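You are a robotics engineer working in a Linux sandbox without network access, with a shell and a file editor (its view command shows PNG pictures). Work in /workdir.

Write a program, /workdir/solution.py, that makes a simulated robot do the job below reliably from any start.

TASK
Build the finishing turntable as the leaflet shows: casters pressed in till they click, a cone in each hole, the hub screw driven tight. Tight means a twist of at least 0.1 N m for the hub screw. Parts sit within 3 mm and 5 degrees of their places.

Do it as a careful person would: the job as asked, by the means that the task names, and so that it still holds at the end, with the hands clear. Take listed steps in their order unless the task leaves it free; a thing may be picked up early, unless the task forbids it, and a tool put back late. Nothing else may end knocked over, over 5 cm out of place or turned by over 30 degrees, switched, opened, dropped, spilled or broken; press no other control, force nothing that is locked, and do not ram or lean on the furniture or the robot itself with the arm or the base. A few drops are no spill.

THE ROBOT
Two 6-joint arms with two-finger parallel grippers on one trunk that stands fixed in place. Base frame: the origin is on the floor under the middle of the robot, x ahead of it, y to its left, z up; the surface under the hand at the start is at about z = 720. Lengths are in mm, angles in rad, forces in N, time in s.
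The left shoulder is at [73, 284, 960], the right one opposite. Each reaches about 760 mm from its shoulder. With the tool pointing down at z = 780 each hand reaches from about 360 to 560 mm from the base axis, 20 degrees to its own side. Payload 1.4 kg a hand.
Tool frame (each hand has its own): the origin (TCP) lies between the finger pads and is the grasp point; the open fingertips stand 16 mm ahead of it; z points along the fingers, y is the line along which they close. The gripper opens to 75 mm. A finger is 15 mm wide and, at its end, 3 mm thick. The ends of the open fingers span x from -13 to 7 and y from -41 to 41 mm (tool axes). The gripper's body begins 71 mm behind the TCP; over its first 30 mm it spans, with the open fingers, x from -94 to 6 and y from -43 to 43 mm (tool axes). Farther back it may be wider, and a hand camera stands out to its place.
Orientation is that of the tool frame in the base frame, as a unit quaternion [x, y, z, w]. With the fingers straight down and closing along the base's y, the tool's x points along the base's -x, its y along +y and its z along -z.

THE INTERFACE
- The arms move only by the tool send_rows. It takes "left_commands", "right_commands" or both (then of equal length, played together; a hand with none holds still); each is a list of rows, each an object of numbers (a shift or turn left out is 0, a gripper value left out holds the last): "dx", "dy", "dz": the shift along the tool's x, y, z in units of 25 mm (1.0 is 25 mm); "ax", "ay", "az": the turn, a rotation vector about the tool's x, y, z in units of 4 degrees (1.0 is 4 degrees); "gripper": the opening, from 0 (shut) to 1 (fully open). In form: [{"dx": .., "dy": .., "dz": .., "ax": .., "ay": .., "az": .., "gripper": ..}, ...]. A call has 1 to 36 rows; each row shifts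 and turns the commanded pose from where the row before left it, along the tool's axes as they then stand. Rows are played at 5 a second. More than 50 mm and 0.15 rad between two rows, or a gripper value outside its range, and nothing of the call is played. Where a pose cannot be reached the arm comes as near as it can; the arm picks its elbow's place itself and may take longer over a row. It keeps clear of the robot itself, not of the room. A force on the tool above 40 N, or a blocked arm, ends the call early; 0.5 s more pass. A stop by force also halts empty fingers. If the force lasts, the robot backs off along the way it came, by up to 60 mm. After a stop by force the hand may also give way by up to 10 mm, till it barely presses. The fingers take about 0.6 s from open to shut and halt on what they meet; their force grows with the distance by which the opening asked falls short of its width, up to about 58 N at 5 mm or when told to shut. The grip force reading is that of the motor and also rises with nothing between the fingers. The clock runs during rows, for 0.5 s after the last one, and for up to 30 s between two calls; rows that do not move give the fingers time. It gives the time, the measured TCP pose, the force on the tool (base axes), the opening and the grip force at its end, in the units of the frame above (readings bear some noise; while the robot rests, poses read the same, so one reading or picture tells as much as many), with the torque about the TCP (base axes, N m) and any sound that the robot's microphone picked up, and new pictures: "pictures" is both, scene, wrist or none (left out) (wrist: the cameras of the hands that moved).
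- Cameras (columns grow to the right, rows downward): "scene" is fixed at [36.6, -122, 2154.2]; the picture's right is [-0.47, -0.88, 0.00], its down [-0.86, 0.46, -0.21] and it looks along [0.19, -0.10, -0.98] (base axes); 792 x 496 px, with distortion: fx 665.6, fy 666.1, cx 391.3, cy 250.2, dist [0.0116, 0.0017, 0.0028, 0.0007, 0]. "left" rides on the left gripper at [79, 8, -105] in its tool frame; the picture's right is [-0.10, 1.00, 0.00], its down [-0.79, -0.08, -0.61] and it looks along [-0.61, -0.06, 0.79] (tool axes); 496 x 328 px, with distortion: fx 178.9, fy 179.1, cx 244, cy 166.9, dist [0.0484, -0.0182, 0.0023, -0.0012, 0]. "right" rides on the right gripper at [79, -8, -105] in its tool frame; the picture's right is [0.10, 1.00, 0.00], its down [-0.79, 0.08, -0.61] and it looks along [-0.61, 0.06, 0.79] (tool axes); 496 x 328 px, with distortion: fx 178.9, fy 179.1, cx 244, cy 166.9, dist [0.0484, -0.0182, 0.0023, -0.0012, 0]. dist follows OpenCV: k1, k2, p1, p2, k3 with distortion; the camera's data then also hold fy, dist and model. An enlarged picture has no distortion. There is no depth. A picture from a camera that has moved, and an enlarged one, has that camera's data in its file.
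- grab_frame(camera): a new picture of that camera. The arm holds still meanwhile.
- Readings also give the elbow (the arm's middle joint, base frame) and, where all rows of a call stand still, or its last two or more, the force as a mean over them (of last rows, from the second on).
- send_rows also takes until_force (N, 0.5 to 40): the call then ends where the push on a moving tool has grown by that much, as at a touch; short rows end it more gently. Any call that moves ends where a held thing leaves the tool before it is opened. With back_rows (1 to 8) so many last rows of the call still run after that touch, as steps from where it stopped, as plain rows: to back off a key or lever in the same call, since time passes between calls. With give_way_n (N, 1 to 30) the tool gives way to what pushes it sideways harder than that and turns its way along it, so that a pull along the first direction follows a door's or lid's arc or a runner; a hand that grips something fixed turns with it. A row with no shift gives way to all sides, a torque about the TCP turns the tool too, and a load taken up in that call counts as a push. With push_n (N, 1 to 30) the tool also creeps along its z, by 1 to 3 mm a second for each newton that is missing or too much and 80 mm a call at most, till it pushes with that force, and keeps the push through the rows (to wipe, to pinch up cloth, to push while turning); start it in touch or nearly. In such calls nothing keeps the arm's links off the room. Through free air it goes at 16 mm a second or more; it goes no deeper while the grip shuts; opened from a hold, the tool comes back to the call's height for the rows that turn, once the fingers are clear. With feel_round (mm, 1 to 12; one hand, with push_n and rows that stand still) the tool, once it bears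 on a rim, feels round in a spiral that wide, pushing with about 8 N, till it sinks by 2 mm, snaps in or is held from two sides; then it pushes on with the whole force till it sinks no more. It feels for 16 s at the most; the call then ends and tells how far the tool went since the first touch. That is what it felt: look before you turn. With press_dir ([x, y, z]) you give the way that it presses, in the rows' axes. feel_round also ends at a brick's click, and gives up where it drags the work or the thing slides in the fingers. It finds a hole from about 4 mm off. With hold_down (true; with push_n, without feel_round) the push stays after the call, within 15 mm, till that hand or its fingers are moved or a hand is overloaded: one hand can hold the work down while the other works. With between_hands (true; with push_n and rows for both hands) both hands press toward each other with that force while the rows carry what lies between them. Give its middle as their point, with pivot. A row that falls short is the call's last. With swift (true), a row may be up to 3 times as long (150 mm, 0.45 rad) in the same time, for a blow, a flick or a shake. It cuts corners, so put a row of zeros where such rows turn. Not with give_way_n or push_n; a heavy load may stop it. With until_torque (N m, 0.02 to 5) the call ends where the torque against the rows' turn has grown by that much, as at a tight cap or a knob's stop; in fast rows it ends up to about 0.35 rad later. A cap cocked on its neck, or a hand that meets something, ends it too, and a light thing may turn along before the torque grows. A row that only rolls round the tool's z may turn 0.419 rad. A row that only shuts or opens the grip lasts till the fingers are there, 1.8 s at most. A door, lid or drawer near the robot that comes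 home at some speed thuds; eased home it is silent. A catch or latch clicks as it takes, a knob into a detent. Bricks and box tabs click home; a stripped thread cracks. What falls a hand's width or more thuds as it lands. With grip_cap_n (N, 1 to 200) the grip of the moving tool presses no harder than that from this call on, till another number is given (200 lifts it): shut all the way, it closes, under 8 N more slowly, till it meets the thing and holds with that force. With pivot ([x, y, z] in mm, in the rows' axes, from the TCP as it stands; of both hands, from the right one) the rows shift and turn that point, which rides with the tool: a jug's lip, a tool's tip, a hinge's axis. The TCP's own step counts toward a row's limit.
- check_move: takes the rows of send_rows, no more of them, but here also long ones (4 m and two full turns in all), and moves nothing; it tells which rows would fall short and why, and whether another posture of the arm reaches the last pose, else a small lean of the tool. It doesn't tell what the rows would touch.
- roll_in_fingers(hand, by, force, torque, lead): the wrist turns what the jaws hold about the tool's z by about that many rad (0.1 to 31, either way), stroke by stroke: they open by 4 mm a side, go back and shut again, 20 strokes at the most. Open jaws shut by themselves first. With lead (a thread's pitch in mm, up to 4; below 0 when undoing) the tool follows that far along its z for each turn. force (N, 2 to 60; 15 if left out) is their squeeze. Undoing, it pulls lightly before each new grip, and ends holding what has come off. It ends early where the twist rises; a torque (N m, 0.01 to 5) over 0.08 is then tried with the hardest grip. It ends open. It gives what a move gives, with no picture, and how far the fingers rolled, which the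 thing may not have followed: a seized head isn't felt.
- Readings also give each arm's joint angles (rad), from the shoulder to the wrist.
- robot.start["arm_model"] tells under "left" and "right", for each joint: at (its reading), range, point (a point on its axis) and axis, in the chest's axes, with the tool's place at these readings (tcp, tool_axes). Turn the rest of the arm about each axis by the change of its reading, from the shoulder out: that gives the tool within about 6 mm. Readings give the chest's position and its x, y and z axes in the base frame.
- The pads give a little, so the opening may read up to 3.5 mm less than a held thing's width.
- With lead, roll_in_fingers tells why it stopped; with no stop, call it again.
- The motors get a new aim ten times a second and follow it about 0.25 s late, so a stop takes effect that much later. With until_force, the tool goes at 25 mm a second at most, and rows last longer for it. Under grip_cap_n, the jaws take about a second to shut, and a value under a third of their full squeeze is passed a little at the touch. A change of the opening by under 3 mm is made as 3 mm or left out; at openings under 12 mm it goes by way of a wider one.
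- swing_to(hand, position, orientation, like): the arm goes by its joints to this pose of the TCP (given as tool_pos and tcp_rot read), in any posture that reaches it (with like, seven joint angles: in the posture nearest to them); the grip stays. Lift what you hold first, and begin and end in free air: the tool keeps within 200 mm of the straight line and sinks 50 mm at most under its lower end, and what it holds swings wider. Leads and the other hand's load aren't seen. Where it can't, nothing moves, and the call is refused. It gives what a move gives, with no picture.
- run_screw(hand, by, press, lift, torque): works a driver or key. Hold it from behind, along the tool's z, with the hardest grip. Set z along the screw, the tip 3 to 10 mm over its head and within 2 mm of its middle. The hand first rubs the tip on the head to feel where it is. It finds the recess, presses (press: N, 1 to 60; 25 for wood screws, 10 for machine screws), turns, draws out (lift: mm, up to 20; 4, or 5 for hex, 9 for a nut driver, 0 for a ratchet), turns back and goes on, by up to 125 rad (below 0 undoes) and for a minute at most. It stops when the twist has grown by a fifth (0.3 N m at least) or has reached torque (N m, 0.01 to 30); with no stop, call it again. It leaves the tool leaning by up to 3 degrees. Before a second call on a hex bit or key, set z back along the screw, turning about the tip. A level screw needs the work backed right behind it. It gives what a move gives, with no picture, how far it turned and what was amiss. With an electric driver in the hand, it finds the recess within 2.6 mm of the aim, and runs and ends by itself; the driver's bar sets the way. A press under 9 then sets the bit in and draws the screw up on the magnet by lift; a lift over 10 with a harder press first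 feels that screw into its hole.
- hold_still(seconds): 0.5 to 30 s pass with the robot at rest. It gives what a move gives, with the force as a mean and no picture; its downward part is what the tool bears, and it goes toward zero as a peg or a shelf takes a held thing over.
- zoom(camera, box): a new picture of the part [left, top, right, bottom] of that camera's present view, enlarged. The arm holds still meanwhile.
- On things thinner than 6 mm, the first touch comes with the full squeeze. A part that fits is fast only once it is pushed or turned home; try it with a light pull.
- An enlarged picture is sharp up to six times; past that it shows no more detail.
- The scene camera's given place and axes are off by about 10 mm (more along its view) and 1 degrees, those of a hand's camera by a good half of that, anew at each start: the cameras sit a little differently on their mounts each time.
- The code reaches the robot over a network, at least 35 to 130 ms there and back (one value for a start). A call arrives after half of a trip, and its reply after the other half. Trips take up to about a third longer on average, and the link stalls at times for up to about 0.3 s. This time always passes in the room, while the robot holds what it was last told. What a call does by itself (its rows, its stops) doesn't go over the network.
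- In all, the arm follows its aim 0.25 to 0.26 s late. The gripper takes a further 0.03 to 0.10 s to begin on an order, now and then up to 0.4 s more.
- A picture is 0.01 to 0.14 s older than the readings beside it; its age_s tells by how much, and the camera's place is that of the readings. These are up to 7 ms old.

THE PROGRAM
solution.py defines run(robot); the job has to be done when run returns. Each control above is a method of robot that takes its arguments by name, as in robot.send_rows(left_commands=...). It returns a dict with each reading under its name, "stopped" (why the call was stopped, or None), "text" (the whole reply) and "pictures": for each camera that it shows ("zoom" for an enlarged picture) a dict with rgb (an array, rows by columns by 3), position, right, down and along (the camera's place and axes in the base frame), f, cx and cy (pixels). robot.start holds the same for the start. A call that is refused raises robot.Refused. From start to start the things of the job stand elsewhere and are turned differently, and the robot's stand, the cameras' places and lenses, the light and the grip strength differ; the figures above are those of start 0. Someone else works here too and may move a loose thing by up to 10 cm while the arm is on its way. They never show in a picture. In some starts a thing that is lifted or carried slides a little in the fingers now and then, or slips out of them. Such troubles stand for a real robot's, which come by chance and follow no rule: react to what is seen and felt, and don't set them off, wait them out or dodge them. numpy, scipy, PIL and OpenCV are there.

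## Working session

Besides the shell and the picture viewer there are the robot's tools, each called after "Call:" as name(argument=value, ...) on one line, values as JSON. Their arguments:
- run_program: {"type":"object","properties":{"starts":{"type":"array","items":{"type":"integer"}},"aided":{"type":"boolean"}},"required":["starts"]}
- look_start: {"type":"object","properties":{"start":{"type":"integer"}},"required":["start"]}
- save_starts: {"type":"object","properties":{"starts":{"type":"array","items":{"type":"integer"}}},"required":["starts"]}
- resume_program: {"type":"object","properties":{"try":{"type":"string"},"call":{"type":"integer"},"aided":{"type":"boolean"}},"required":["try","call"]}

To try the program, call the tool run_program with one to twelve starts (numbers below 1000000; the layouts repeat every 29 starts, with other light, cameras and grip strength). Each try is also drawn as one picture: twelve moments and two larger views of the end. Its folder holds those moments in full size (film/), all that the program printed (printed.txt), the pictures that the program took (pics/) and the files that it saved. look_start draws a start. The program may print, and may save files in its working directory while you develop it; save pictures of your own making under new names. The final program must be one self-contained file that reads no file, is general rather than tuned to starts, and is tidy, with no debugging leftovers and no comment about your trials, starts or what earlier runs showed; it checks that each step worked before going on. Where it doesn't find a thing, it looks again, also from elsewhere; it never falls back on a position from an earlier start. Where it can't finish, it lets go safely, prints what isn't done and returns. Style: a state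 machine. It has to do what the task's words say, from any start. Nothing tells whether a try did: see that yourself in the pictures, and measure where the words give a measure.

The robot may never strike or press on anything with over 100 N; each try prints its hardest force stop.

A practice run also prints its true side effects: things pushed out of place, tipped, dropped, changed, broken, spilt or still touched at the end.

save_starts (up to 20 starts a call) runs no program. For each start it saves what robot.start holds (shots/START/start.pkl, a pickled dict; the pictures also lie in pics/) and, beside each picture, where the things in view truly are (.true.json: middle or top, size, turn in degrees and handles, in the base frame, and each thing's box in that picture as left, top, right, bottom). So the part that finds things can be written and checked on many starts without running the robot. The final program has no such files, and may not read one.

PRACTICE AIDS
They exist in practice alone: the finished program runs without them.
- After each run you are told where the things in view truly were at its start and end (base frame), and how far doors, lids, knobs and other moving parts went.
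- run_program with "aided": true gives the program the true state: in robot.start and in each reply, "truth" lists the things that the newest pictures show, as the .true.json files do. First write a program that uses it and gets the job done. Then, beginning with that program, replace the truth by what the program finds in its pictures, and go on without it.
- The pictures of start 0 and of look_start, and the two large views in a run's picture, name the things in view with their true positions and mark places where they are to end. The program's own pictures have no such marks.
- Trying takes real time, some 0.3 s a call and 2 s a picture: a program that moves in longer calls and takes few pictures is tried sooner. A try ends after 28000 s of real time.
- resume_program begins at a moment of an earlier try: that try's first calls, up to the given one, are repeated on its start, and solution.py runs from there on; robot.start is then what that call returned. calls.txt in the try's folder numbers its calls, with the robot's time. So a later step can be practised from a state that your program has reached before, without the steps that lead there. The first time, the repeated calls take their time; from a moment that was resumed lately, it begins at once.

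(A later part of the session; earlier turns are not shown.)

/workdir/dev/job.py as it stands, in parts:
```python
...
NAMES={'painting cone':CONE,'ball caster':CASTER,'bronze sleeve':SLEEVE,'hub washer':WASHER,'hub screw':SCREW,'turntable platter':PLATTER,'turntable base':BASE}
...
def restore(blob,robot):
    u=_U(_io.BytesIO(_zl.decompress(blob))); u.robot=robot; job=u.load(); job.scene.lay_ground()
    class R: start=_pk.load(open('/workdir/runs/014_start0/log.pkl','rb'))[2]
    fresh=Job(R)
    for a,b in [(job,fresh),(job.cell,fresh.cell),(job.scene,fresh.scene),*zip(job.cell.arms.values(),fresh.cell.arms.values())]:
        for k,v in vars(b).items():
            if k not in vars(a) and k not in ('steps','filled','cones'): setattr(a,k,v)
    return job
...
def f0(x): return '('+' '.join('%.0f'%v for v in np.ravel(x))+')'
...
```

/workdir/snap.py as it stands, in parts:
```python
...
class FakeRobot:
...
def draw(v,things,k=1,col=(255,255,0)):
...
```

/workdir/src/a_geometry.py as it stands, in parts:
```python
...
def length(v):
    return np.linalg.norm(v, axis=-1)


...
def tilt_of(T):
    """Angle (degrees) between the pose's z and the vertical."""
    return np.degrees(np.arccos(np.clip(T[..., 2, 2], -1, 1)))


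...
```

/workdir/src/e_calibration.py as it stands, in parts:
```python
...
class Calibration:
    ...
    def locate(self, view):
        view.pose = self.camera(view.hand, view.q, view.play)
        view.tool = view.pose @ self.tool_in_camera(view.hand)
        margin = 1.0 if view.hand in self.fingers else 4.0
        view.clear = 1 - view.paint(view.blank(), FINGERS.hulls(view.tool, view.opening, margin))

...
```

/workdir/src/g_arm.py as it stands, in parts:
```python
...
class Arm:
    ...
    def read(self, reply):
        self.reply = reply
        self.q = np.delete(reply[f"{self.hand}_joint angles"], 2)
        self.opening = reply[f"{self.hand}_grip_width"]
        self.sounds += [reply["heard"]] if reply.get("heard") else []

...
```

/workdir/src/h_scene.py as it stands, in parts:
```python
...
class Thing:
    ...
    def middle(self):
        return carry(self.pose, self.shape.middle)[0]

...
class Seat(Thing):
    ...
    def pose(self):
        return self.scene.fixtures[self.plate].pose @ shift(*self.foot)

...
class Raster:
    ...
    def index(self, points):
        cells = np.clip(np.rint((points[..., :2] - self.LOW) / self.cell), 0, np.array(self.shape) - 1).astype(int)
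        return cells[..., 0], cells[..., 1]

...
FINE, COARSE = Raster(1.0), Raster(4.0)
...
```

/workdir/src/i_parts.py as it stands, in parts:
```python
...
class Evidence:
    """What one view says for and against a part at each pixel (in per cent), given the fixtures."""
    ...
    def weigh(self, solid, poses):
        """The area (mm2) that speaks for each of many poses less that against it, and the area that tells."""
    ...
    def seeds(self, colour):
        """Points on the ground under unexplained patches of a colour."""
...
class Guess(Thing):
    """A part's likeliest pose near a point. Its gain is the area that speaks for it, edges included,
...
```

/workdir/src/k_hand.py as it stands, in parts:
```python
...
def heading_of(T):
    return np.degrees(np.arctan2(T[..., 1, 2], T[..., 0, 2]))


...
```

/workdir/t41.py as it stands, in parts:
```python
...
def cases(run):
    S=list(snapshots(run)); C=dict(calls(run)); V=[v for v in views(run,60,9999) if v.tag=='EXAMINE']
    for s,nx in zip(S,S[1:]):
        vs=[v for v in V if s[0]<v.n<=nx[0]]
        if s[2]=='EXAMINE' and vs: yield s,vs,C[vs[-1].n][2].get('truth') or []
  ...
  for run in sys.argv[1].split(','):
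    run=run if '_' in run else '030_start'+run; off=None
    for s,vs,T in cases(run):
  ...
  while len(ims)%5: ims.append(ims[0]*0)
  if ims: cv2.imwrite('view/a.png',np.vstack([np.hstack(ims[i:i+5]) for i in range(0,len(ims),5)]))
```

```bash
cd /workdir && sed -n 291,560p src/n_job.py; cat dev/job.py; cat snap.py
```

```text
                return State.CARRY
            arm.aim(shift(*offset) @ seat.mouth)
            rim = touch or seat.mouth[2, 3]
            depth = arm.peck(rim)
            if depth > (min(4.5, seat.entry - 1.3) if touch else 5.0):
                if arm.lower_into(seat.pose):
                    return self.release(seat)
                arm.approach(seat.mouth)
                continue
            if depth < (1.0 if touch else 4.0):
                touch = self.learn_from_touch(seat)
            arm.sink_to((touch or rim) + arm.HOVER, rows=2)
        raise Trouble(f"the {seat.shape.name} didn't go into its seat")

    def follow_seat(self, seat):
        """Follow a seat's plate with the holding hand's camera, unless the held platter hides it."""
        return seat.shape is PLATTER or self.cell.track(seat.plate, self.arm.look(self.scene.fixtures[seat.plate].middle, 130))

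    def learn_from_touch(self, seat):
        """See how the held part, which stands on the seat's rim, lies to the seat; gives the height of its foot."""
        self.arm.inspect()
        if seat.shape is PLATTER:
            self.cell.relate_platter(self.arm, seat.foot[2] + seat.entry)
        elif self.follow_seat(seat):
            self.arm.touch_at(seat.mouth[2, 3])
        return self.arm.foot[2]

    def release(self, seat):
        arm, self.unchecked = self.arm, seat
        part = arm.let_go(seat.shape.width + arm.RELEASE)
        if seat.shape is PLATTER:
            self.cell.place_plate(PLATTER, placed(part.pose, [*place(part.pose)[:2], self.cell.MOUNTED]))
            self.scene.fitted = [other for other in self.scene.fitted if other.shape is SLEEVE]
        else:
            self.scene.fitted.append(seat)
        arm.rise(30, 25)
        return State.CLICK if seat.shape is CASTER else State.CHECK

    def click(self):
        """Press a caster home with the shut fingertips, harder and harder till it clicks."""
        seat = self.unchecked
        for _ in range(3):
            if self.has_clicked():
                break
            push = cheapest(plan_push(arm, place(seat.pose @ shift(z=CASTER.height + 2))) for arm in self.cell.arms.values())
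            arm = self.use(push.arm)
            arm.hover(push.pose, 12, 16, 0)
            if not self.cell.track(BASE, arm.look(self.scene.fixtures[BASE].middle, 130), 8):
                self.cell.refind(BASE)
                return State.CLICK
            top, way = place(seat.pose @ shift(z=CASTER.height + 2)), arm.sinking(arm.FINGERTIPS)[0]
            arm.move(placed(push.pose, top - arm.HOVER * way) @ shift(*-arm.FINGERTIPS), 12)
            arm.steer(top - arm.HOVER * way, arm.FINGERTIPS, (4.0, 0.8, 0.6))
            arm.sink(arm.FINGERTIPS, place(arm.pose @ shift(*arm.FINGERTIPS))[2] - top[2], 0.012)
            for force in (12, 6, 6, 6):
                if not self.has_clicked() and place(arm.pose @ shift(*arm.FINGERTIPS))[2] > top[2] - 9:
                    arm.press([0, 0, -force], arm.FINGERTIPS, force / 12)
            arm.relax()
            arm.rise(25, 25)
        return self.conclude(self.has_clicked())

    def has_clicked(self):
        return any("snap" in arm.sounds for arm in self.cell.arms.values())

    def check(self):
        """See that the part just set in sits in its place."""
        cell, seat, platter = self.cell, self.unchecked, self.scene.fixtures[PLATTER]
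        if seat.shape is PLATTER:
            if not cell.track(PLATTER, cell.sight(seat.middle, 260, 130, slant=20, skip=[platter]), 6):
                cell.refind(PLATTER)
            return self.conclude(True)
        if seat.shape is CONE:
            view, self.reviews_due = self.arm.look(platter.middle, 130), 3
            if cell.track(PLATTER, view, 8) and cone_votes(view, seat.pose) > 0.3:
                return self.conclude(True)
            self.conclude(True)
            return State.REVIEW
        return self.conclude(cell.are_filled([seat])[0])

    def conclude(self, filled):
        """Count the seat just worked on as filled, or its part as a loose one again."""
        seat, self.unchecked = self.unchecked, None
        for arm in self.cell.arms.values():
            arm.sounds = []
        if filled:
            self.fill(seat)
            return State.CHOOSE
        self.unfill(seat)
        return State.EXAMINE

    def review(self):
        """See which of the platter's holes truly have their cones."""
        self.reviews_due -= 1
        for seat, filled in zip(self.cones, self.cell.are_filled(self.cones)):
            if filled and seat not in self.filled:
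                self.fill(seat)
            elif not filled and seat in self.filled:
                self.unfill(seat)
        self.reviews_due = 0
        return State.CHOOSE

    # ------------------------------------------------------------ the hub screw

    @property
    def screw_pose(self):
        return self.screw.pose @ shift(z=-self.driven)

    @property
    def screw_top(self):
        return self.screw_pose @ shift(z=SCREW.height)

    def fetch_driver(self):
        driver = self.scene.fixtures[DRIVER]
        self.move = cheapest(move for arm in self.cell.arms.values()
                             for move in plan_driving(arm, driver_takings(arm, driver), place(self.screw_top)))
        if self.move is None:
            print("no hand can bring the driver to the screw")
            return State.GIVE_UP
        arm = self.use(self.move.arm)
        arm.travel(arm.joints(self.move.taking @ shift(z=-DRIVER.APPROACH)), self.move.opening)
        fit = fit_pose(DRIVER, driver.pose, [arm.look(driver.middle + [0, 0, 20], 130)], spread_matrix((1, 1, 5), (3, 3, 2)), (6, 3, 1.5, 1))
        if fit.support < 0.3:
            self.cell.refind_driver()
            raise Trouble("the driver wasn't in front of the hand")
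        driver.pose = fit.pose
        T = driver.pose @ inverse(self.move.grasp)
        arm.move(T, 15)
        arm.steer(place(T), (0, 0, 0), 1.2)
        arm.grip(driver)
        self.driver_home = driver.pose
        arm.move(raised(arm.pose, DRIVER.DRAW), 10)
        return State.SEAT_BIT

    def seat_bit(self):
        """Lower the bit into the screw's recess, watched from two sides by the other hand."""
        cell, arm = self.cell, self.use(self.arm)
        self.drives += 1
        move = cheapest(plan_driving(arm, arm.holding(), place(self.screw_top)))
        if move is None or self.drives > 5:
            return State.GIVE_UP
        arm.hover(move.setting, 22, 26)
        watcher, posts = cell.other(arm), []
        for _ in range(2):
            posts.append(cell.sight(place(self.screw_top), 220, 130, slant=65, unlike=posts, apart=70, skip=[self.screw]))
        if cell.fit_plate(PLATTER, posts[-1], 8, 6).support < 0.3:
            self.use(arm).park()
            cell.refind(PLATTER)
            return State.SEAT_BIT
        posts = [view.q for view in posts]
        for look in range(30):
            top, views = self.screw_top, []
            posts.reverse()
            for q in posts:
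                if abs(q - watcher.q).max() > 0.05:
                    watcher.travel(q)
                views.append(watcher.look(place(top) + [0, 0, 45], 75))
                if pin(views[-1], HEAD, self.screw_pose, [(WASHER, self.washer.pose)]) < 0.3:
                    raise Trouble("the screw's head isn't to be seen")
            arm.read(watcher.reply)
            tip, support = find_bit(views, arm.pose @ arm.held.pose, 6 if look else 16)
            if support < 0.35:
                raise Trouble("the driver's bit isn't to be seen")
            arm.held.pose = inverse(arm.pose) @ tip
            miss, way = place(tip) - place(top), arm.sinking(place(arm.held.pose))[0]
            if miss[2] < -1.8 and length(miss[:2]) < 0.6 - 0.4 * miss[2]:
                return State.DRIVE
            if length((miss + way * max(miss[2], 0))[:2]) < 1.0 and -1.8 < miss[2] < 11:
                arm.sink_to(top[2, 3] - 5)
                continue
            if miss[2] < 2:
                arm.sink_to(top[2, 3] + arm.HOVER)
            arm.aim(top)
        raise Trouble("the bit didn't go into the recess")

    def drive(self):
        """Press the driver, which starts it, and follow the screw down till the clutch clicks."""
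        arm, point = self.arm, place(self.arm.held.pose)
        start, arm.sounds = arm.foot[2], []
        down = arm.joints(raised(arm.pose, -0.5)) - arm.joints(arm.pose)
        arm.press([0, 0, -15], point, 1.0)
        for spell in range(26):
            arm.send([arm.order + down * (spell < 12)] * 8)
            if "click" in arm.sounds:
                break
            if spell in (14, 19):
                arm.press([0, 0, -2.5], point, 0.5)
        arm.relax()
        self.driven = float(np.clip(self.driven + start - arm.foot[2], 0, self.THREAD))
        self.tight = "click" in arm.sounds and self.driven > self.THREAD / 2
        arm.move(raised(arm.pose, 22), 8)
        return State.RETURN_DRIVER if self.tight else State.SEAT_BIT

    def return_driver(self):
        arm = self.use(self.arm)
        rim = placed(self.driver_home, [*place(self.driver_home)[:2], TABLE + BLOCK.thickness])
        arm.hover(rim @ inverse(arm.held.pose), 12, 25)
        for offset in np.r_[np.zeros((2, 3)), ring(4, 0, 6), ring(8, 0, 12)]:
            arm.aim(shift(*offset) @ rim, 0.8)
            arm.sink_to(rim[2, 3] - 12)
            if arm.foot[2] < rim[2, 3] - 6:
                break
            arm.sink_to(rim[2, 3] + arm.HOVER)
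        else:
            raise Trouble("the bit didn't go into the block")
        arm.move(arm.upright_at(placed(rim, [*arm.foot[:2], DRIVER.REST - 2])), 10)
        arm.let_go(arm.FULL_OPENING)
        self.scene.set_fixture(DRIVER, self.driver_home)
        self.driver_home, self.reviews_due = None, 3
        arm.move(arm.pose @ shift(z=-DRIVER.APPROACH), 15)
        return State.GIVE_UP if self.quitting else State.CHOOSE

    # ------------------------------------------------------------ endings

    def finish(self):
        """Take the hands clear."""
        for arm in self.cell.arms.values():
            self.use(arm).park()
        return State.DONE

    def recover(self):
        """Find out what the hands still hold, lift them clear, and take up the job where it makes sense."""
        if self.cell.survey is not None:
            return State.GIVE_UP if self.quitting else State.SURVEY
        for arm in self.cell.arms.values():
            arm.rest(2)
            if arm.has_lost():
                lost, arm.held = Thing(arm.held.shape, arm.pose @ arm.held.pose), None
                print(f"the {lost.shape.name} has slipped out of the {arm.hand} hand")
                self.places.insert(0, lost.middle * [1, 1, 0] + [0, 0, TABLE])
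                if lost.shape is PLATTER:
                    self.scene.set_fixture(PLATTER, placed(np.eye(4), self.places[0]))
            if arm.pose[2, 3] < self.ABOVE_ALL:
                arm.relax()
                arm.rest(3, None if arm.held else max(arm.opening, self.move.opening if self.move else 0))
                arm.rise(self.ABOVE_ALL + 10 - arm.pose[2, 3])
        if self.quitting or self.driver_home is not None and not self.arm.held:
            return State.GIVE_UP
        if self.arm and self.arm.held:
            if self.arm.held.shape is DRIVER:
                return State.RETURN_DRIVER if self.tight else State.SEAT_BIT
            return State.CARRY
        if self.unchecked:
            return State.CLICK if self.unchecked.shape is CASTER else State.CHECK
        return State.CHOOSE

    def give_up(self):
        """Put down what is held: in its place or on a free spot, and failing that, gently where it is."""
        if not self.quitting:
            self.quitting, self.troubles = True, self.MOST_TROUBLES
        arm = self.arm
        if arm and arm.held:
            if self.troubles < self.MOST_TROUBLES + 6:
                return State.RETURN_DRIVER if arm.held.shape is DRIVER else State.CARRY
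            points = np.concatenate(arm.held.shape.hulls(arm.pose @ arm.held.pose))
            arm.follow(arm.joints(straight(arm.pose, raised(arm.pose, (self.scene.ground_at(points) - points[:, 2]).max()), 10)))
            arm.let_go(arm.FULL_OPENING)
            arm.rise(60)
        return State.FINISH


def run(robot):
    Job(robot).run()
# ---- dev wrapper for the whole job
import zlib as _zl, io as _io, os as _os, resource as _res
NAMES={'painting cone':CONE,'ball caster':CASTER,'bronze sleeve':SLEEVE,'hub washer':WASHER,'hub screw':SCREW,'turntable platter':PLATTER,'turntable base':BASE}
SHAPES={s.name:s for s in (BASE,PLATTER,PLATTER_RIM,CASTER_TRAY,CONE_TRAY,HUB_TRAY,BLOCK,DRIVER,HEAD,*KIT)}
_G=globals()
class _P(_pk.Pickler):
    def persistent_id(s,o):
        if o is s.job.robot: return ('robot',)
        if o is s.job.scene.ground: return ('ground',)
        if isinstance(o,(Plate,Solid,Driver)): return ('shape',o.name)
        if isinstance(o,type) and _G.get(o.__name__) is o: return ('class',o.__name__)
        if isinstance(o,np.ndarray) and o.dtype==np.uint8 and o.ndim==3: return ('zeros',o.shape)
class _U(_pk.Unpickler):
    def persistent_load(s,p):
        return {'robot':lambda:s.robot,'ground':lambda:np.zeros(FINE.shape,np.float32),'shape':lambda:SHAPES[p[1]],'class':lambda:_G[p[1]],'zeros':lambda:np.zeros(p[1],np.uint8)}[p[0]]()
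def snapshot(job,state):
    b=_io.BytesIO(); p=_P(b); p.job=job; p.dump(job)
    with open('states.pkl','ab') as f: _pk.dump((job.robot.n,job.robot.t,state.name,_zl.compress(b.getvalue())),f)
def snapshots(run):
    with open(f'/workdir/runs/{run}/states.pkl','rb') as f:
        while True:
            try: yield _pk.load(f)
            except Exception: return
def restore(blob,robot):
    u=_U(_io.BytesIO(_zl.decompress(blob))); u.robot=robot; job=u.load(); job.scene.lay_ground()
    class R: start=_pk.load(open('/workdir/runs/014_start0/log.pkl','rb'))[2]
    fresh=Job(R)
    for a,b in [(job,fresh),(job.cell,fresh.cell),(job.scene,fresh.scene),*zip(job.cell.arms.values(),fresh.cell.arms.values())]:
        for k,v in vars(b).items():
            if k not in vars(a) and k not in ('steps','filled','cones'): setattr(a,k,v)
    return job
def f1(x): return '('+' '.join('%.1f'%v for v in np.ravel(x))+')'
def f0(x): return '('+' '.join('%.0f'%v for v in np.ravel(x))+')'
def true_near(robot,shape,p):
    ts=[t for t in robot.truth or [] if NAMES.get(t['name']) is shape]
    if not ts: return ''
    t=min(ts,key=lambda t:length(np.array(t['centre'])-p)); return f"T{f0(t['centre'])}t{t['tilt']}"
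def around(cls,name,after):
    f=getattr(cls,name) if not isinstance(cls,dict) else cls[name]
    def g(*a,**k):
        t0=_time.process_time(); r=f(*a,**k); after(r,_time.process_time()-t0,*a,**k); return r
    if isinstance(cls,dict): cls[name]=g
    else: setattr(cls,name,g)
def say(*a): print('   ',*a)
def instrument(robot):
    S={'state':''}
    def kept(v,dt,a,*b,**k): keep(S['state'],v,n=robot.n,held=a.held and (a.held.shape.name,a.held.pose))
    around(Arm,'picture',kept)
    around(Hand,'peck',lambda r,dt,a,rim:say('peck depth %.1f'%r,'#%d'%robot.n))
    steer=Arm.steer
    def st2(a,target,point,tol,*b):
        n=robot.n; m0=target-place(a.pose@shift(*point)); steer(a,target,point,tol,*b); m=target-place(a.pose@shift(*point)); w=a.sinking(point)[0]
        if np.max(tol)>3: m,m0=[np.r_[(x+w*x[2])[:2],x[2]] for x in (m,m0)]
        say('steer',robot.n-n,f1(m0),'->',f1(m),'tilt %.1f'%tilt_of(a.pose@a.held.pose) if a.held else '','J3 %.2f'%a.q[2])
    Arm.steer=st2
    touch=Hand.touch_at
    def tch(a,h):
        b=a.foot; touch(a,h); m=a.foot-place(S['job'].move.seat.mouth); say('touch corr',f1(a.foot-b),'miss',f1(m[:2]))
    Hand.touch_at=tch
    around(Cell,'relate_platter',lambda r,dt,c,a,h:say('touch platter miss',f1(a.foot-place(S['job'].move.seat.mouth))))
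    def filled(r,dt,seat,views):
        fit=fit_pose(seat,np.eye(4),views,spread_matrix(4,3),(4.0,2.5,1.5,1.0,0.6))
        say('seat',r,'%.1f mm %.1f deg %.2f'%(length(carry(fit.pose,seat.shape.middle)-seat.shape.middle)[0],tilt_of(fit.pose),fit.support),f1([cone_votes(v,fit.pose) for v in views]) if seat.shape is CONE else '',f0(seat.middle),true_near(robot,seat.shape,seat.middle))
    around(Seat,'is_filled',filled)
    def insp(r,dt,a):
        p=a.held.pose; say('held %.2f'%r,f1(a.pinched(p)),'lean %.1f %.1f'%(np.degrees(np.arctan2(p[0,2],-p[2,2])),np.degrees(np.arcsin(p[1,2]))),'h %.1f'%((a.pinched(p)-place(p))@p[:3,2]),'w',a.opening)
    around(Hand,'inspect',insp)
    around(Cell,'fit_plate',lambda r,dt,c,plate,view,*b:say('plate',plate.name,'%.2f'%r.support,'sight %.2f'%r.in_sight,f1(step_between(c.scene.fixtures[plate].pose,r.pose)[2:]*[57.3,1,1,1]),'#%d'%robot.n))
    around(_G,'find_parts',lambda r,dt,sc,*b:say('found %.0fs'%dt,'; '.join(f'{p.shape.name}{f0(p.middle)}t{tilt_of(p.pose):.0f} a{p.agreement:.2f} {true_near(robot,p.shape,p.middle) if len(r)<5 else ""}' for p in r)))
    around(_G,'relocate',lambda r,dt,sc,part,*b:say('reloc',None if r is None else f1(place(r)-place(part.pose))))
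    def pm(m,dt,c,part,*b):
        say('plan %.0fs'%dt,m and f"{m.arm.hand} cost {m.cost:.1f} {'seat' if m.seat else 'TABLE'}{f0(place(m.setting@m.grasp))} t{tilt_of(m.setting@m.grasp):.0f} slant {180-tilt_of(m.taking):.0f}/{180-tilt_of(m.setting):.0f} open {m.opening}")
    around(_G,'plan_move',pm)
    around(_G,'pin',lambda r,dt,*b:say('pin %.2f'%r))
    around(_G,'find_bit',lambda r,dt,v,g,s:say('bit %.2f'%r[1],'vs guess',f1(place(r[0])-place(g)),'miss',f1(place(r[0])-place(S['job'].screw_top)),'tilt %.1f'%tilt_of(r[0])))
    around(Hand,'grip',lambda r,dt,a,p:say('grip',a.opening))
    around(Calibration,'find_fingers',lambda r,dt,c,h,v:say('fingers',h,r))
    read=Arm.read
    def rd(a,reply):
        if reply.get('heard') and reply is not getattr(a,'reply',None): say('HEARD',reply['heard'],'#%d'%robot.n)
        read(a,reply)
    Arm.read=rd
    step=Job.step
    def st(job,state):
        S['state']=state.name; S['job']=job
        if job.cell.survey is None: snapshot(job,state)
        print(f'#{robot.n} {robot.t:.0f}s cpu{_time.process_time():.0f} {state.name}',job.free[0].shape.name if job.free else '',len(job.free))
        age=(_time.time()-T0)/60
        alive=[d for d in _os.listdir('..') if d[:3]==_os.path.basename(_os.getcwd())[:3] and _os.path.exists(f'../{d}/out.txt') and not _os.path.exists(f'../{d}/done')]
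        if STOP(job,state) or age>CAP or (age>SOFT and len(alive)<=FEW) or job.troubles>TROUBLES and not job.quitting:
            print('STOPPED age %.0f'%age); raise SystemError('stop')
        return step(job,state)
    Job.step=st
    for name in [s.name.lower() for s in State if s is not State.DONE]:
        def wrap(f):
            def g(job):
                try: return f(job)
                except (ValueError,IndexError): _tb.print_exc(file=_sys.stdout); raise
            return g
        setattr(Job,name,wrap(getattr(Job,name)))
    return S
def verdict(robot):
    robot.grab_frame(camera='scene'); T=robot.truth or []
    get=lambda n:[t for t in T if t['name']==n]
    for n in NAMES:
        print('END',n,' '.join(f"{f0(t['centre'])}t{t['tilt']}" for t in get(n)))
    print('END',[(t['name'][-5:],t['centre'],t.get('tilt',t.get('now'))) for t in T if 'screwdriver' in t['name']])
STOP,CAP,SOFT,FEW,TROUBLES=(lambda job,state:False),52,42,3,10
T0=_time.time()
def go(robot):
    S=instrument(robot)
    try:
        if robot.start['time_s']>0:
            run=open('/workdir/resume.txt').read().split()[0]; t=robot.start['time_s']
            n,t0,name,blob=min(snapshots(run),key=lambda s:abs(s[1]-t)+1e-9*s[0]); print('resumed',n,t0,t,name)
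            job=restore(blob,robot); robot.n,robot.t=n,t
            job.run(State[name])
        else: Job(robot).run()
    except SystemError: pass
    finally:
        print('END t %.0f calls %d cpu %.0f mem %d'%(robot.t,robot.n,_time.process_time(),_res.getrusage(0).ru_maxrss/1024))
        print('END wall %.0f min'%((_time.time()-T0)/60)); open('done','w')
        if robot.truth: verdict(robot)
import sys,time,os
from devtools import *
exec(source()); exec(open('dev/rec.py').read()); exec(open('dev/job.py').read())
class FakeRobot:
    Refused=KeyError; n=t=0; truth=None
def job_at(run,n,name=None):
    s=[s for s in snapshots(run) if s[0]>=n and name in (None,s[2])][0]; print('snapshot',s[:3]); return restore(s[3],FakeRobot())
def views(run,a,b=None):
    out=[]
    with open(f'/workdir/runs/{run}/views.pkl','rb') as f:
        while True:
            try: t=pickle.load(f)
            except Exception: break
            n=t[8].get('n',0)
            if n>(b or a): break
            if n>=a:
                p=dict(t[1],rgb=cv2.imdecode(t[1]['rgb'],1)); v=View(p,*t[2:6]); v.pose,v.tool=t[6:8]; v.tag=t[0]; v.more=t[8]; v.n=n; out.append(v)
    return out
def draw(v,things,k=1,col=(255,255,0)):
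    im=cv2.resize(np.ascontiguousarray(v.rgb[...,::-1]),None,fx=k,fy=k)
    for t in things:
        if v.scale(t.middle)<50:
            for u in t.shape.edges(v,t.pose).seen(v,t.pose)[1]:
                if abs(u).max()<3000: cv2.circle(im,tuple(np.rint((u+.5)*k-.5).astype(int)),1,col,-1)
    cv2.putText(im,f'{v.n} {v.tag}',(4,22),0,.7,(0,255,255),2)
    return im
```

```bash
cd /workdir && cat > t42.py <<'E'
exec(open('snap.py').read())
from t41 import cases
# diagnose chosen EXAMINE cases: run:n
ims=[]
for spec in sys.argv[1:]:
    run,n=spec.split(':'); run=run if '_' in run else '030_start'+run
    for s,vs,T in cases(run):
        if s[0]!=int(n) and not any(v.n==int(n) for v in vs): continue
        job=restore(s[3],FakeRobot()); part=job.part; sc=job.scene
        for v in vs: job.cell.calibration.locate(v)
        ev=[Evidence(v,sc) for v in vs]
        print(spec,part.shape.name,f0(part.middle),'t%.0f'%tilt_of(part.pose),[ (t['centre'],t['tilt']) for t in T if NAMES.get(t['name']) is part.shape and length(t['centre'][:2]-part.middle[:2])<60],'crowded',sc.crowded[COARSE.index(part.middle)])
        best=[]
        for e in ev:
            for seed in e.seeds(part.shape.colour):
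                if length((seed-part.middle)[:2])<45:
                    g=Guess(part.shape,seed,e.view.eye,sc,ev)
                    if g.gain:
                        per=[tuple(np.round(np.ravel(x.weigh(part.shape,g.pose[None])))) for x in g.evidence]
                        print('  seed',f0(seed),sc.crowded[COARSE.index(seed)],'->',f0(g.middle),'t%.0f h%.0f gain %.0f edge %.0f a%.2f'%(tilt_of(g.pose),heading_of(g.pose),g.gain,g.edge_gain,g.agreement),[f0(p) for p in per]); best.append(g)
                    else: print('  seed',f0(seed),'none')
        g=sorted(best,key=lambda g:-g.gain)[:1]
        for v,e in zip(vs,ev):
            v.tag=run[9:]; ims.append(cv2.resize(draw(v,g),(392,260)))
            m=np.dstack([(e.votes[...,part.shape.colour].astype(int)+100)*1.27,(e.votes[...,e.ODD].astype(int)+10)*3,(1-e.free)*150]).astype(np.uint8); ims.append(cv2.resize(m,(392,260)))
        while len(ims)%4: ims.append(ims[0]*0)
        break
cv2.imwrite('view/a.png',np.vstack([np.hstack(ims[i:i+4]) for i in range(0,len(ims),4)]))
E
python t42.py 0:753 13:803 0:987 10:383 21:468
```

```text
0:753 cone (424 -37 741) t40 [([425.0, -31.0, 740.0], 36)] crowded False
  seed (423 -42 732) False -> (427 -42 744) t0 h86 gain 271 edge 40 a0.38 ['(240 660)', '(222 684)']
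  seed (437 -31 732) none
  seed (425 -46 732) False -> (427 -42 745) t0 h112 gain 270 edge 40 a0.38 ['(246 660)', '(216 684)']
13:803 cone (396 304 742) t16 [([382.0, 306.0, 740.0], 36)] crowded False
  seed (395 312 732) none
  seed (406 298 732) none
  seed (401 302 732) none
  seed (396 317 732) none
0:987 cone (584 -500 731) t116 [([590.0, -493.0, 730.0], 115)] crowded False
  seed (580 -497 732) False -> (571 -501 742) t38 h-166 gain 587 edge 71 a0.82 ['(612 668)', '(419 674)']
  seed (578 -500 732) False -> (586 -500 730) t115 h-1 gain 778 edge 240 a1.05 ['(611 677)', '(466 717)']
10:383 sleeve (359 256 728) t89 [([373.0, 255.0, 729.0], 90)] crowded False
  seed (361 252 732) False -> (353 245 743) t48 h151 gain -65 edge -187 a-0.14 ['(78 403)', '(209 396)']
  seed (362 251 732) False -> (365 252 730) t86 h71 gain 411 edge 156 a0.52 ['(236 748)', '(357 727)']
21:468 sleeve (380 236 743) t0 [([390.0, 234.0, 729.0], 90)] crowded False
  seed (378 231 732) False -> (374 234 738) t117 h14 gain 45 edge -107 a0.08 ['(257 653)', '(109 400)']
  seed (362 234 733) none
  seed (380 236 732) False -> (382 237 731) t91 h-171 gain 479 edge 183 a0.62 ['(504 731)', '(74 703)']
  seed (400 239 732) none
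```

View /workdir/view/a.png

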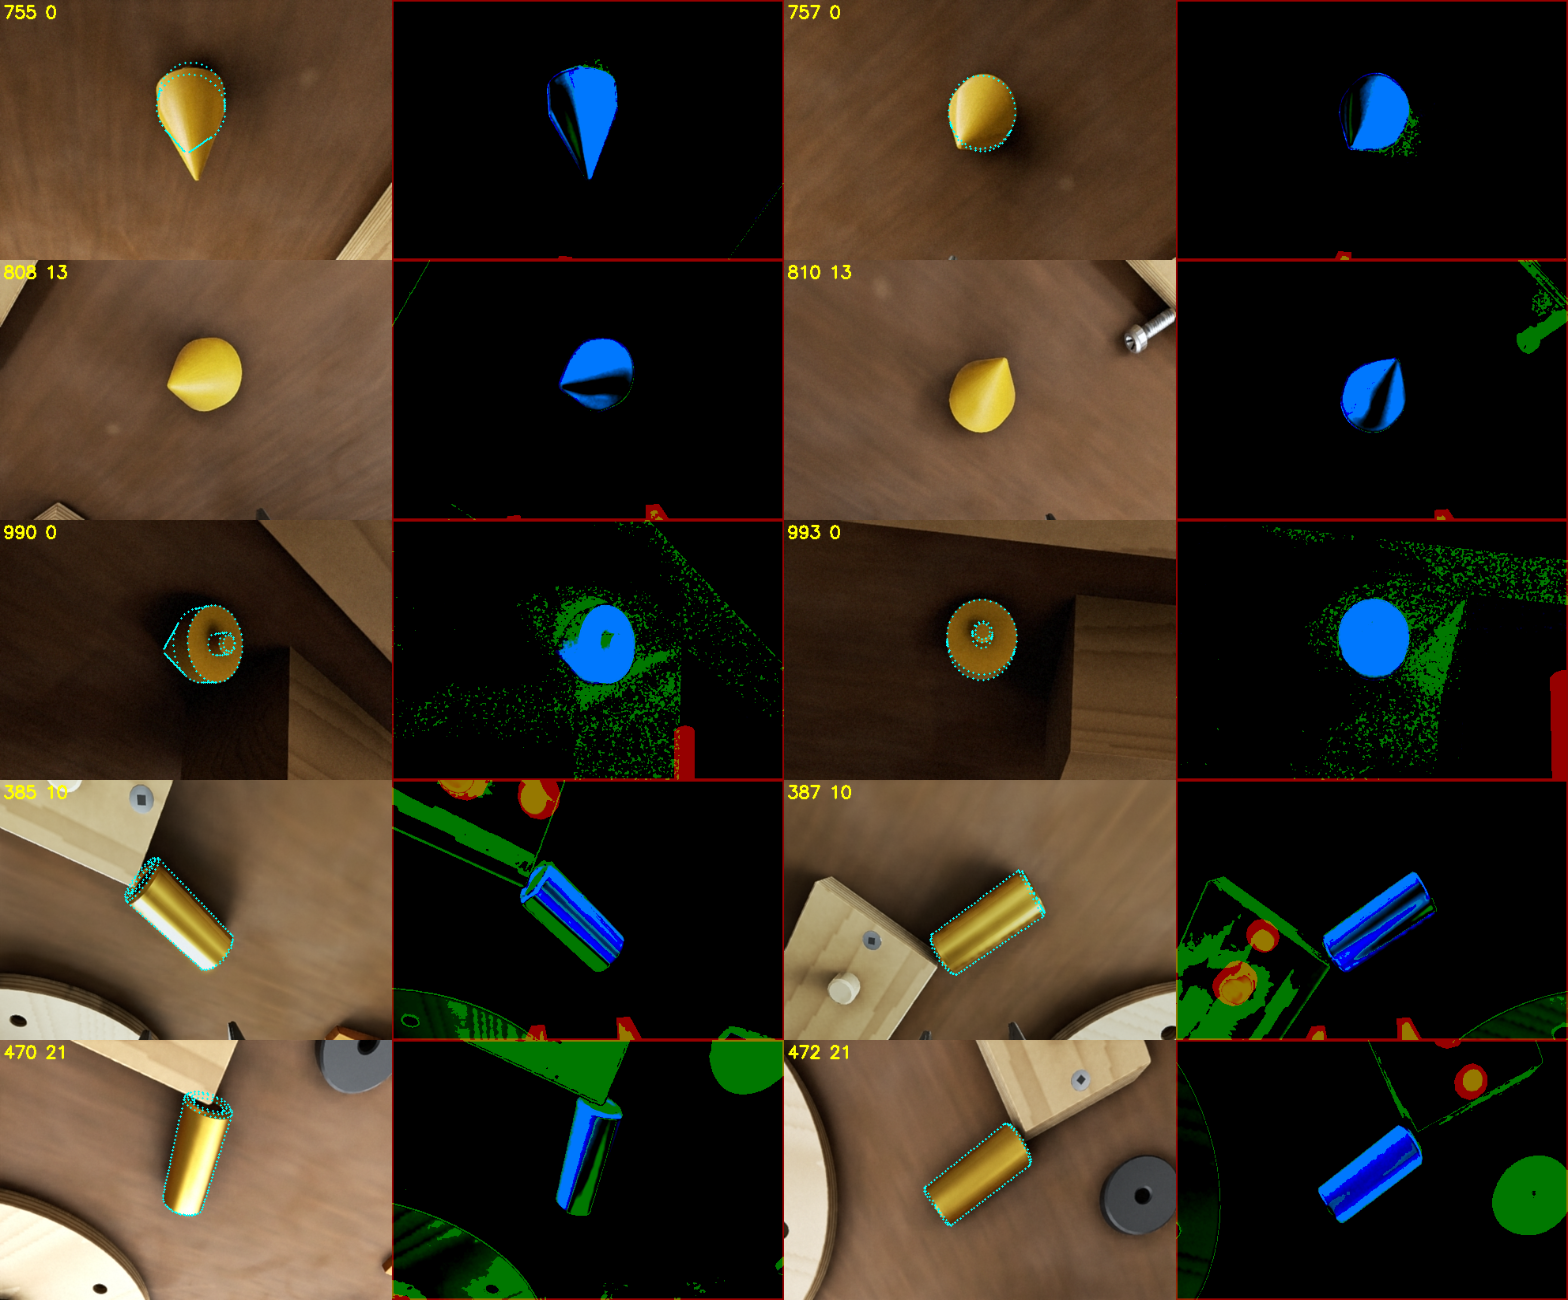

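```bash
cd /workdir && python t42.py 25:663 25:674 11:927 2:802 21:369 21:387
```

```text
25:663 washer (393 23 737) t95 [([384.0, 13.0, 737.0], 90)] crowded False
  seed (397 11 732) none
  seed (389 13 732) none
25:674 washer (386 15 736) t90 [([384.0, 13.0, 737.0], 90)] crowded False
  seed (395 20 732) False -> (395 19 738) t90 h123 gain 68 edge -5 a0.17 ['(74 393)', '(71 318)']
  seed (390 13 732) False -> (389 15 736) t90 h121 gain 235 edge 141 a0.58 ['(153 400)', '(82 325)']
11:927 screw (423 171 751) t7 [] crowded False
  seed (431 190 753) False -> (431 187 743) t81 h-177 gain -45 edge -58 a-0.39 ['(12 95)', '(16 116)']
  seed (425 182 753) False -> (430 184 746) t60 h-173 gain -55 edge -67 a-0.64 ['(33 68)', '(1 86)']
  seed (449 174 777) False -> (449 176 773) t119 h24 gain -46 edge -64 a-0.59 ['(38 56)', '(26 82)']
  seed (431 161 777) False -> (433 155 774) t132 h64 gain -62 edge -71 a-0.93 ['(32 55)', '(-7 61)']
  seed (433 155 777) False -> (433 155 776) t139 h-75 gain -43 edge -49 a-0.69 ['(36 53)', '(-19 55)']
  seed (428 175 753) False -> (430 186 746) t65 h-166 gain -58 edge -69 a-0.60 ['(28 88)', '(6 88)']
  seed (442 161 777) False -> (442 170 775) t51 h-167 gain -59 edge -63 a-0.79 ['(25 65)', '(12 66)']
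  seed (435 184 751) False -> (429 180 751) t132 h-142 gain -67 edge -79 a-1.00 ['(38 61)', '(4 57)']
  seed (453 168 777) False -> (490 163 779) t4 h113 gain -58 edge -45 a-1.26 ['(-2 6)', '(-20 72)']
2:802 sleeve (410 91 765) t0 [([419.0, 91.0, 768.0], 3)] crowded False
  seed (421 90 753) False -> (403 27 765) t0 h-157 gain -42 edge -21 a-0.56 ['(0 0)', '(-40 44)']
  seed (430 117 753) none
  seed (418 78 753) none
21:369 sleeve (400 478 729) t90 [] crowded False
  seed (358 463 732) none
  seed (363 491 732) False -> (380 490 730) t90 h-11 gain 30 edge -124 a0.05 ['(133 630)', '(448 582)']
  seed (382 451 732) False -> (383 457 730) t90 h4 gain -87 edge -172 a-0.11 ['(5 730)', '(476 748)']
  seed (384 470 732) False -> (400 474 728) t90 h91 gain 177 edge -19 a0.24 ['(248 616)', '(699 727)']
  seed (382 491 732) False -> (381 491 730) t90 h175 gain 6 edge -119 a0.01 ['(157 629)', '(349 597)']
  seed (410 470 732) False -> (400 474 730) t90 h90 gain 219 edge 19 a0.30 ['(255 616)', '(684 726)']
  seed (411 490 732) False -> (400 488 730) t90 h-6 gain -75 edge -166 a-0.11 ['(-47 615)', '(459 641)']
  seed (357 480 732) none
  seed (361 495 732) False -> (376 493 730) t90 h-17 gain -70 edge -132 a-0.12 ['(313 505)', '(139 595)']
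  seed (391 455 732) False -> (381 455 728) t90 h-180 gain 54 edge -49 a0.07 ['(68 731)', '(435 748)']
  seed (398 475 732) False -> (400 474 729) t90 h90 gain 218 edge 18 a0.30 ['(252 616)', '(688 726)']
  seed (391 495 732) False -> (392 485 730) t90 h-31 gain -114 edge -188 a-0.16 ['(11 626)', '(605 742)']
21:387 sleeve (404 485 731) t90 [] crowded False
  seed (368 480 732) none
  seed (403 484 732) False -> (408 498 729) t90 h-102 gain 174 edge -105 a0.22 ['(462 728)', '(537 718)']
  seed (402 506 732) False -> (412 502 730) t90 h90 gain 237 edge -55 a0.31 ['(437 728)', '(642 704)']
  seed (398 523 732) False -> (400 508 731) t90 h-52 gain 5 edge -136 a0.01 ['(646 746)', '(200 581)']
  seed (424 505 732) False -> (411 503 730) t90 h-56 gain 11 edge -136 a0.01 ['(161 629)', '(705 746)']
  seed (372 478 732) none
  seed (377 518 732) False -> (387 520 730) t90 h158 gain -17 edge -73 a-0.03 ['(95 413)', '(375 601)']
  seed (401 478 732) none
  seed (407 496 732) False -> (411 502 731) t90 h90 gain 226 edge -53 a0.29 ['(426 728)', '(654 703)']
  seed (402 518 732) False -> (404 503 730) t90 h-62 gain 39 edge -132 a0.05 ['(685 744)', '(237 628)']
```

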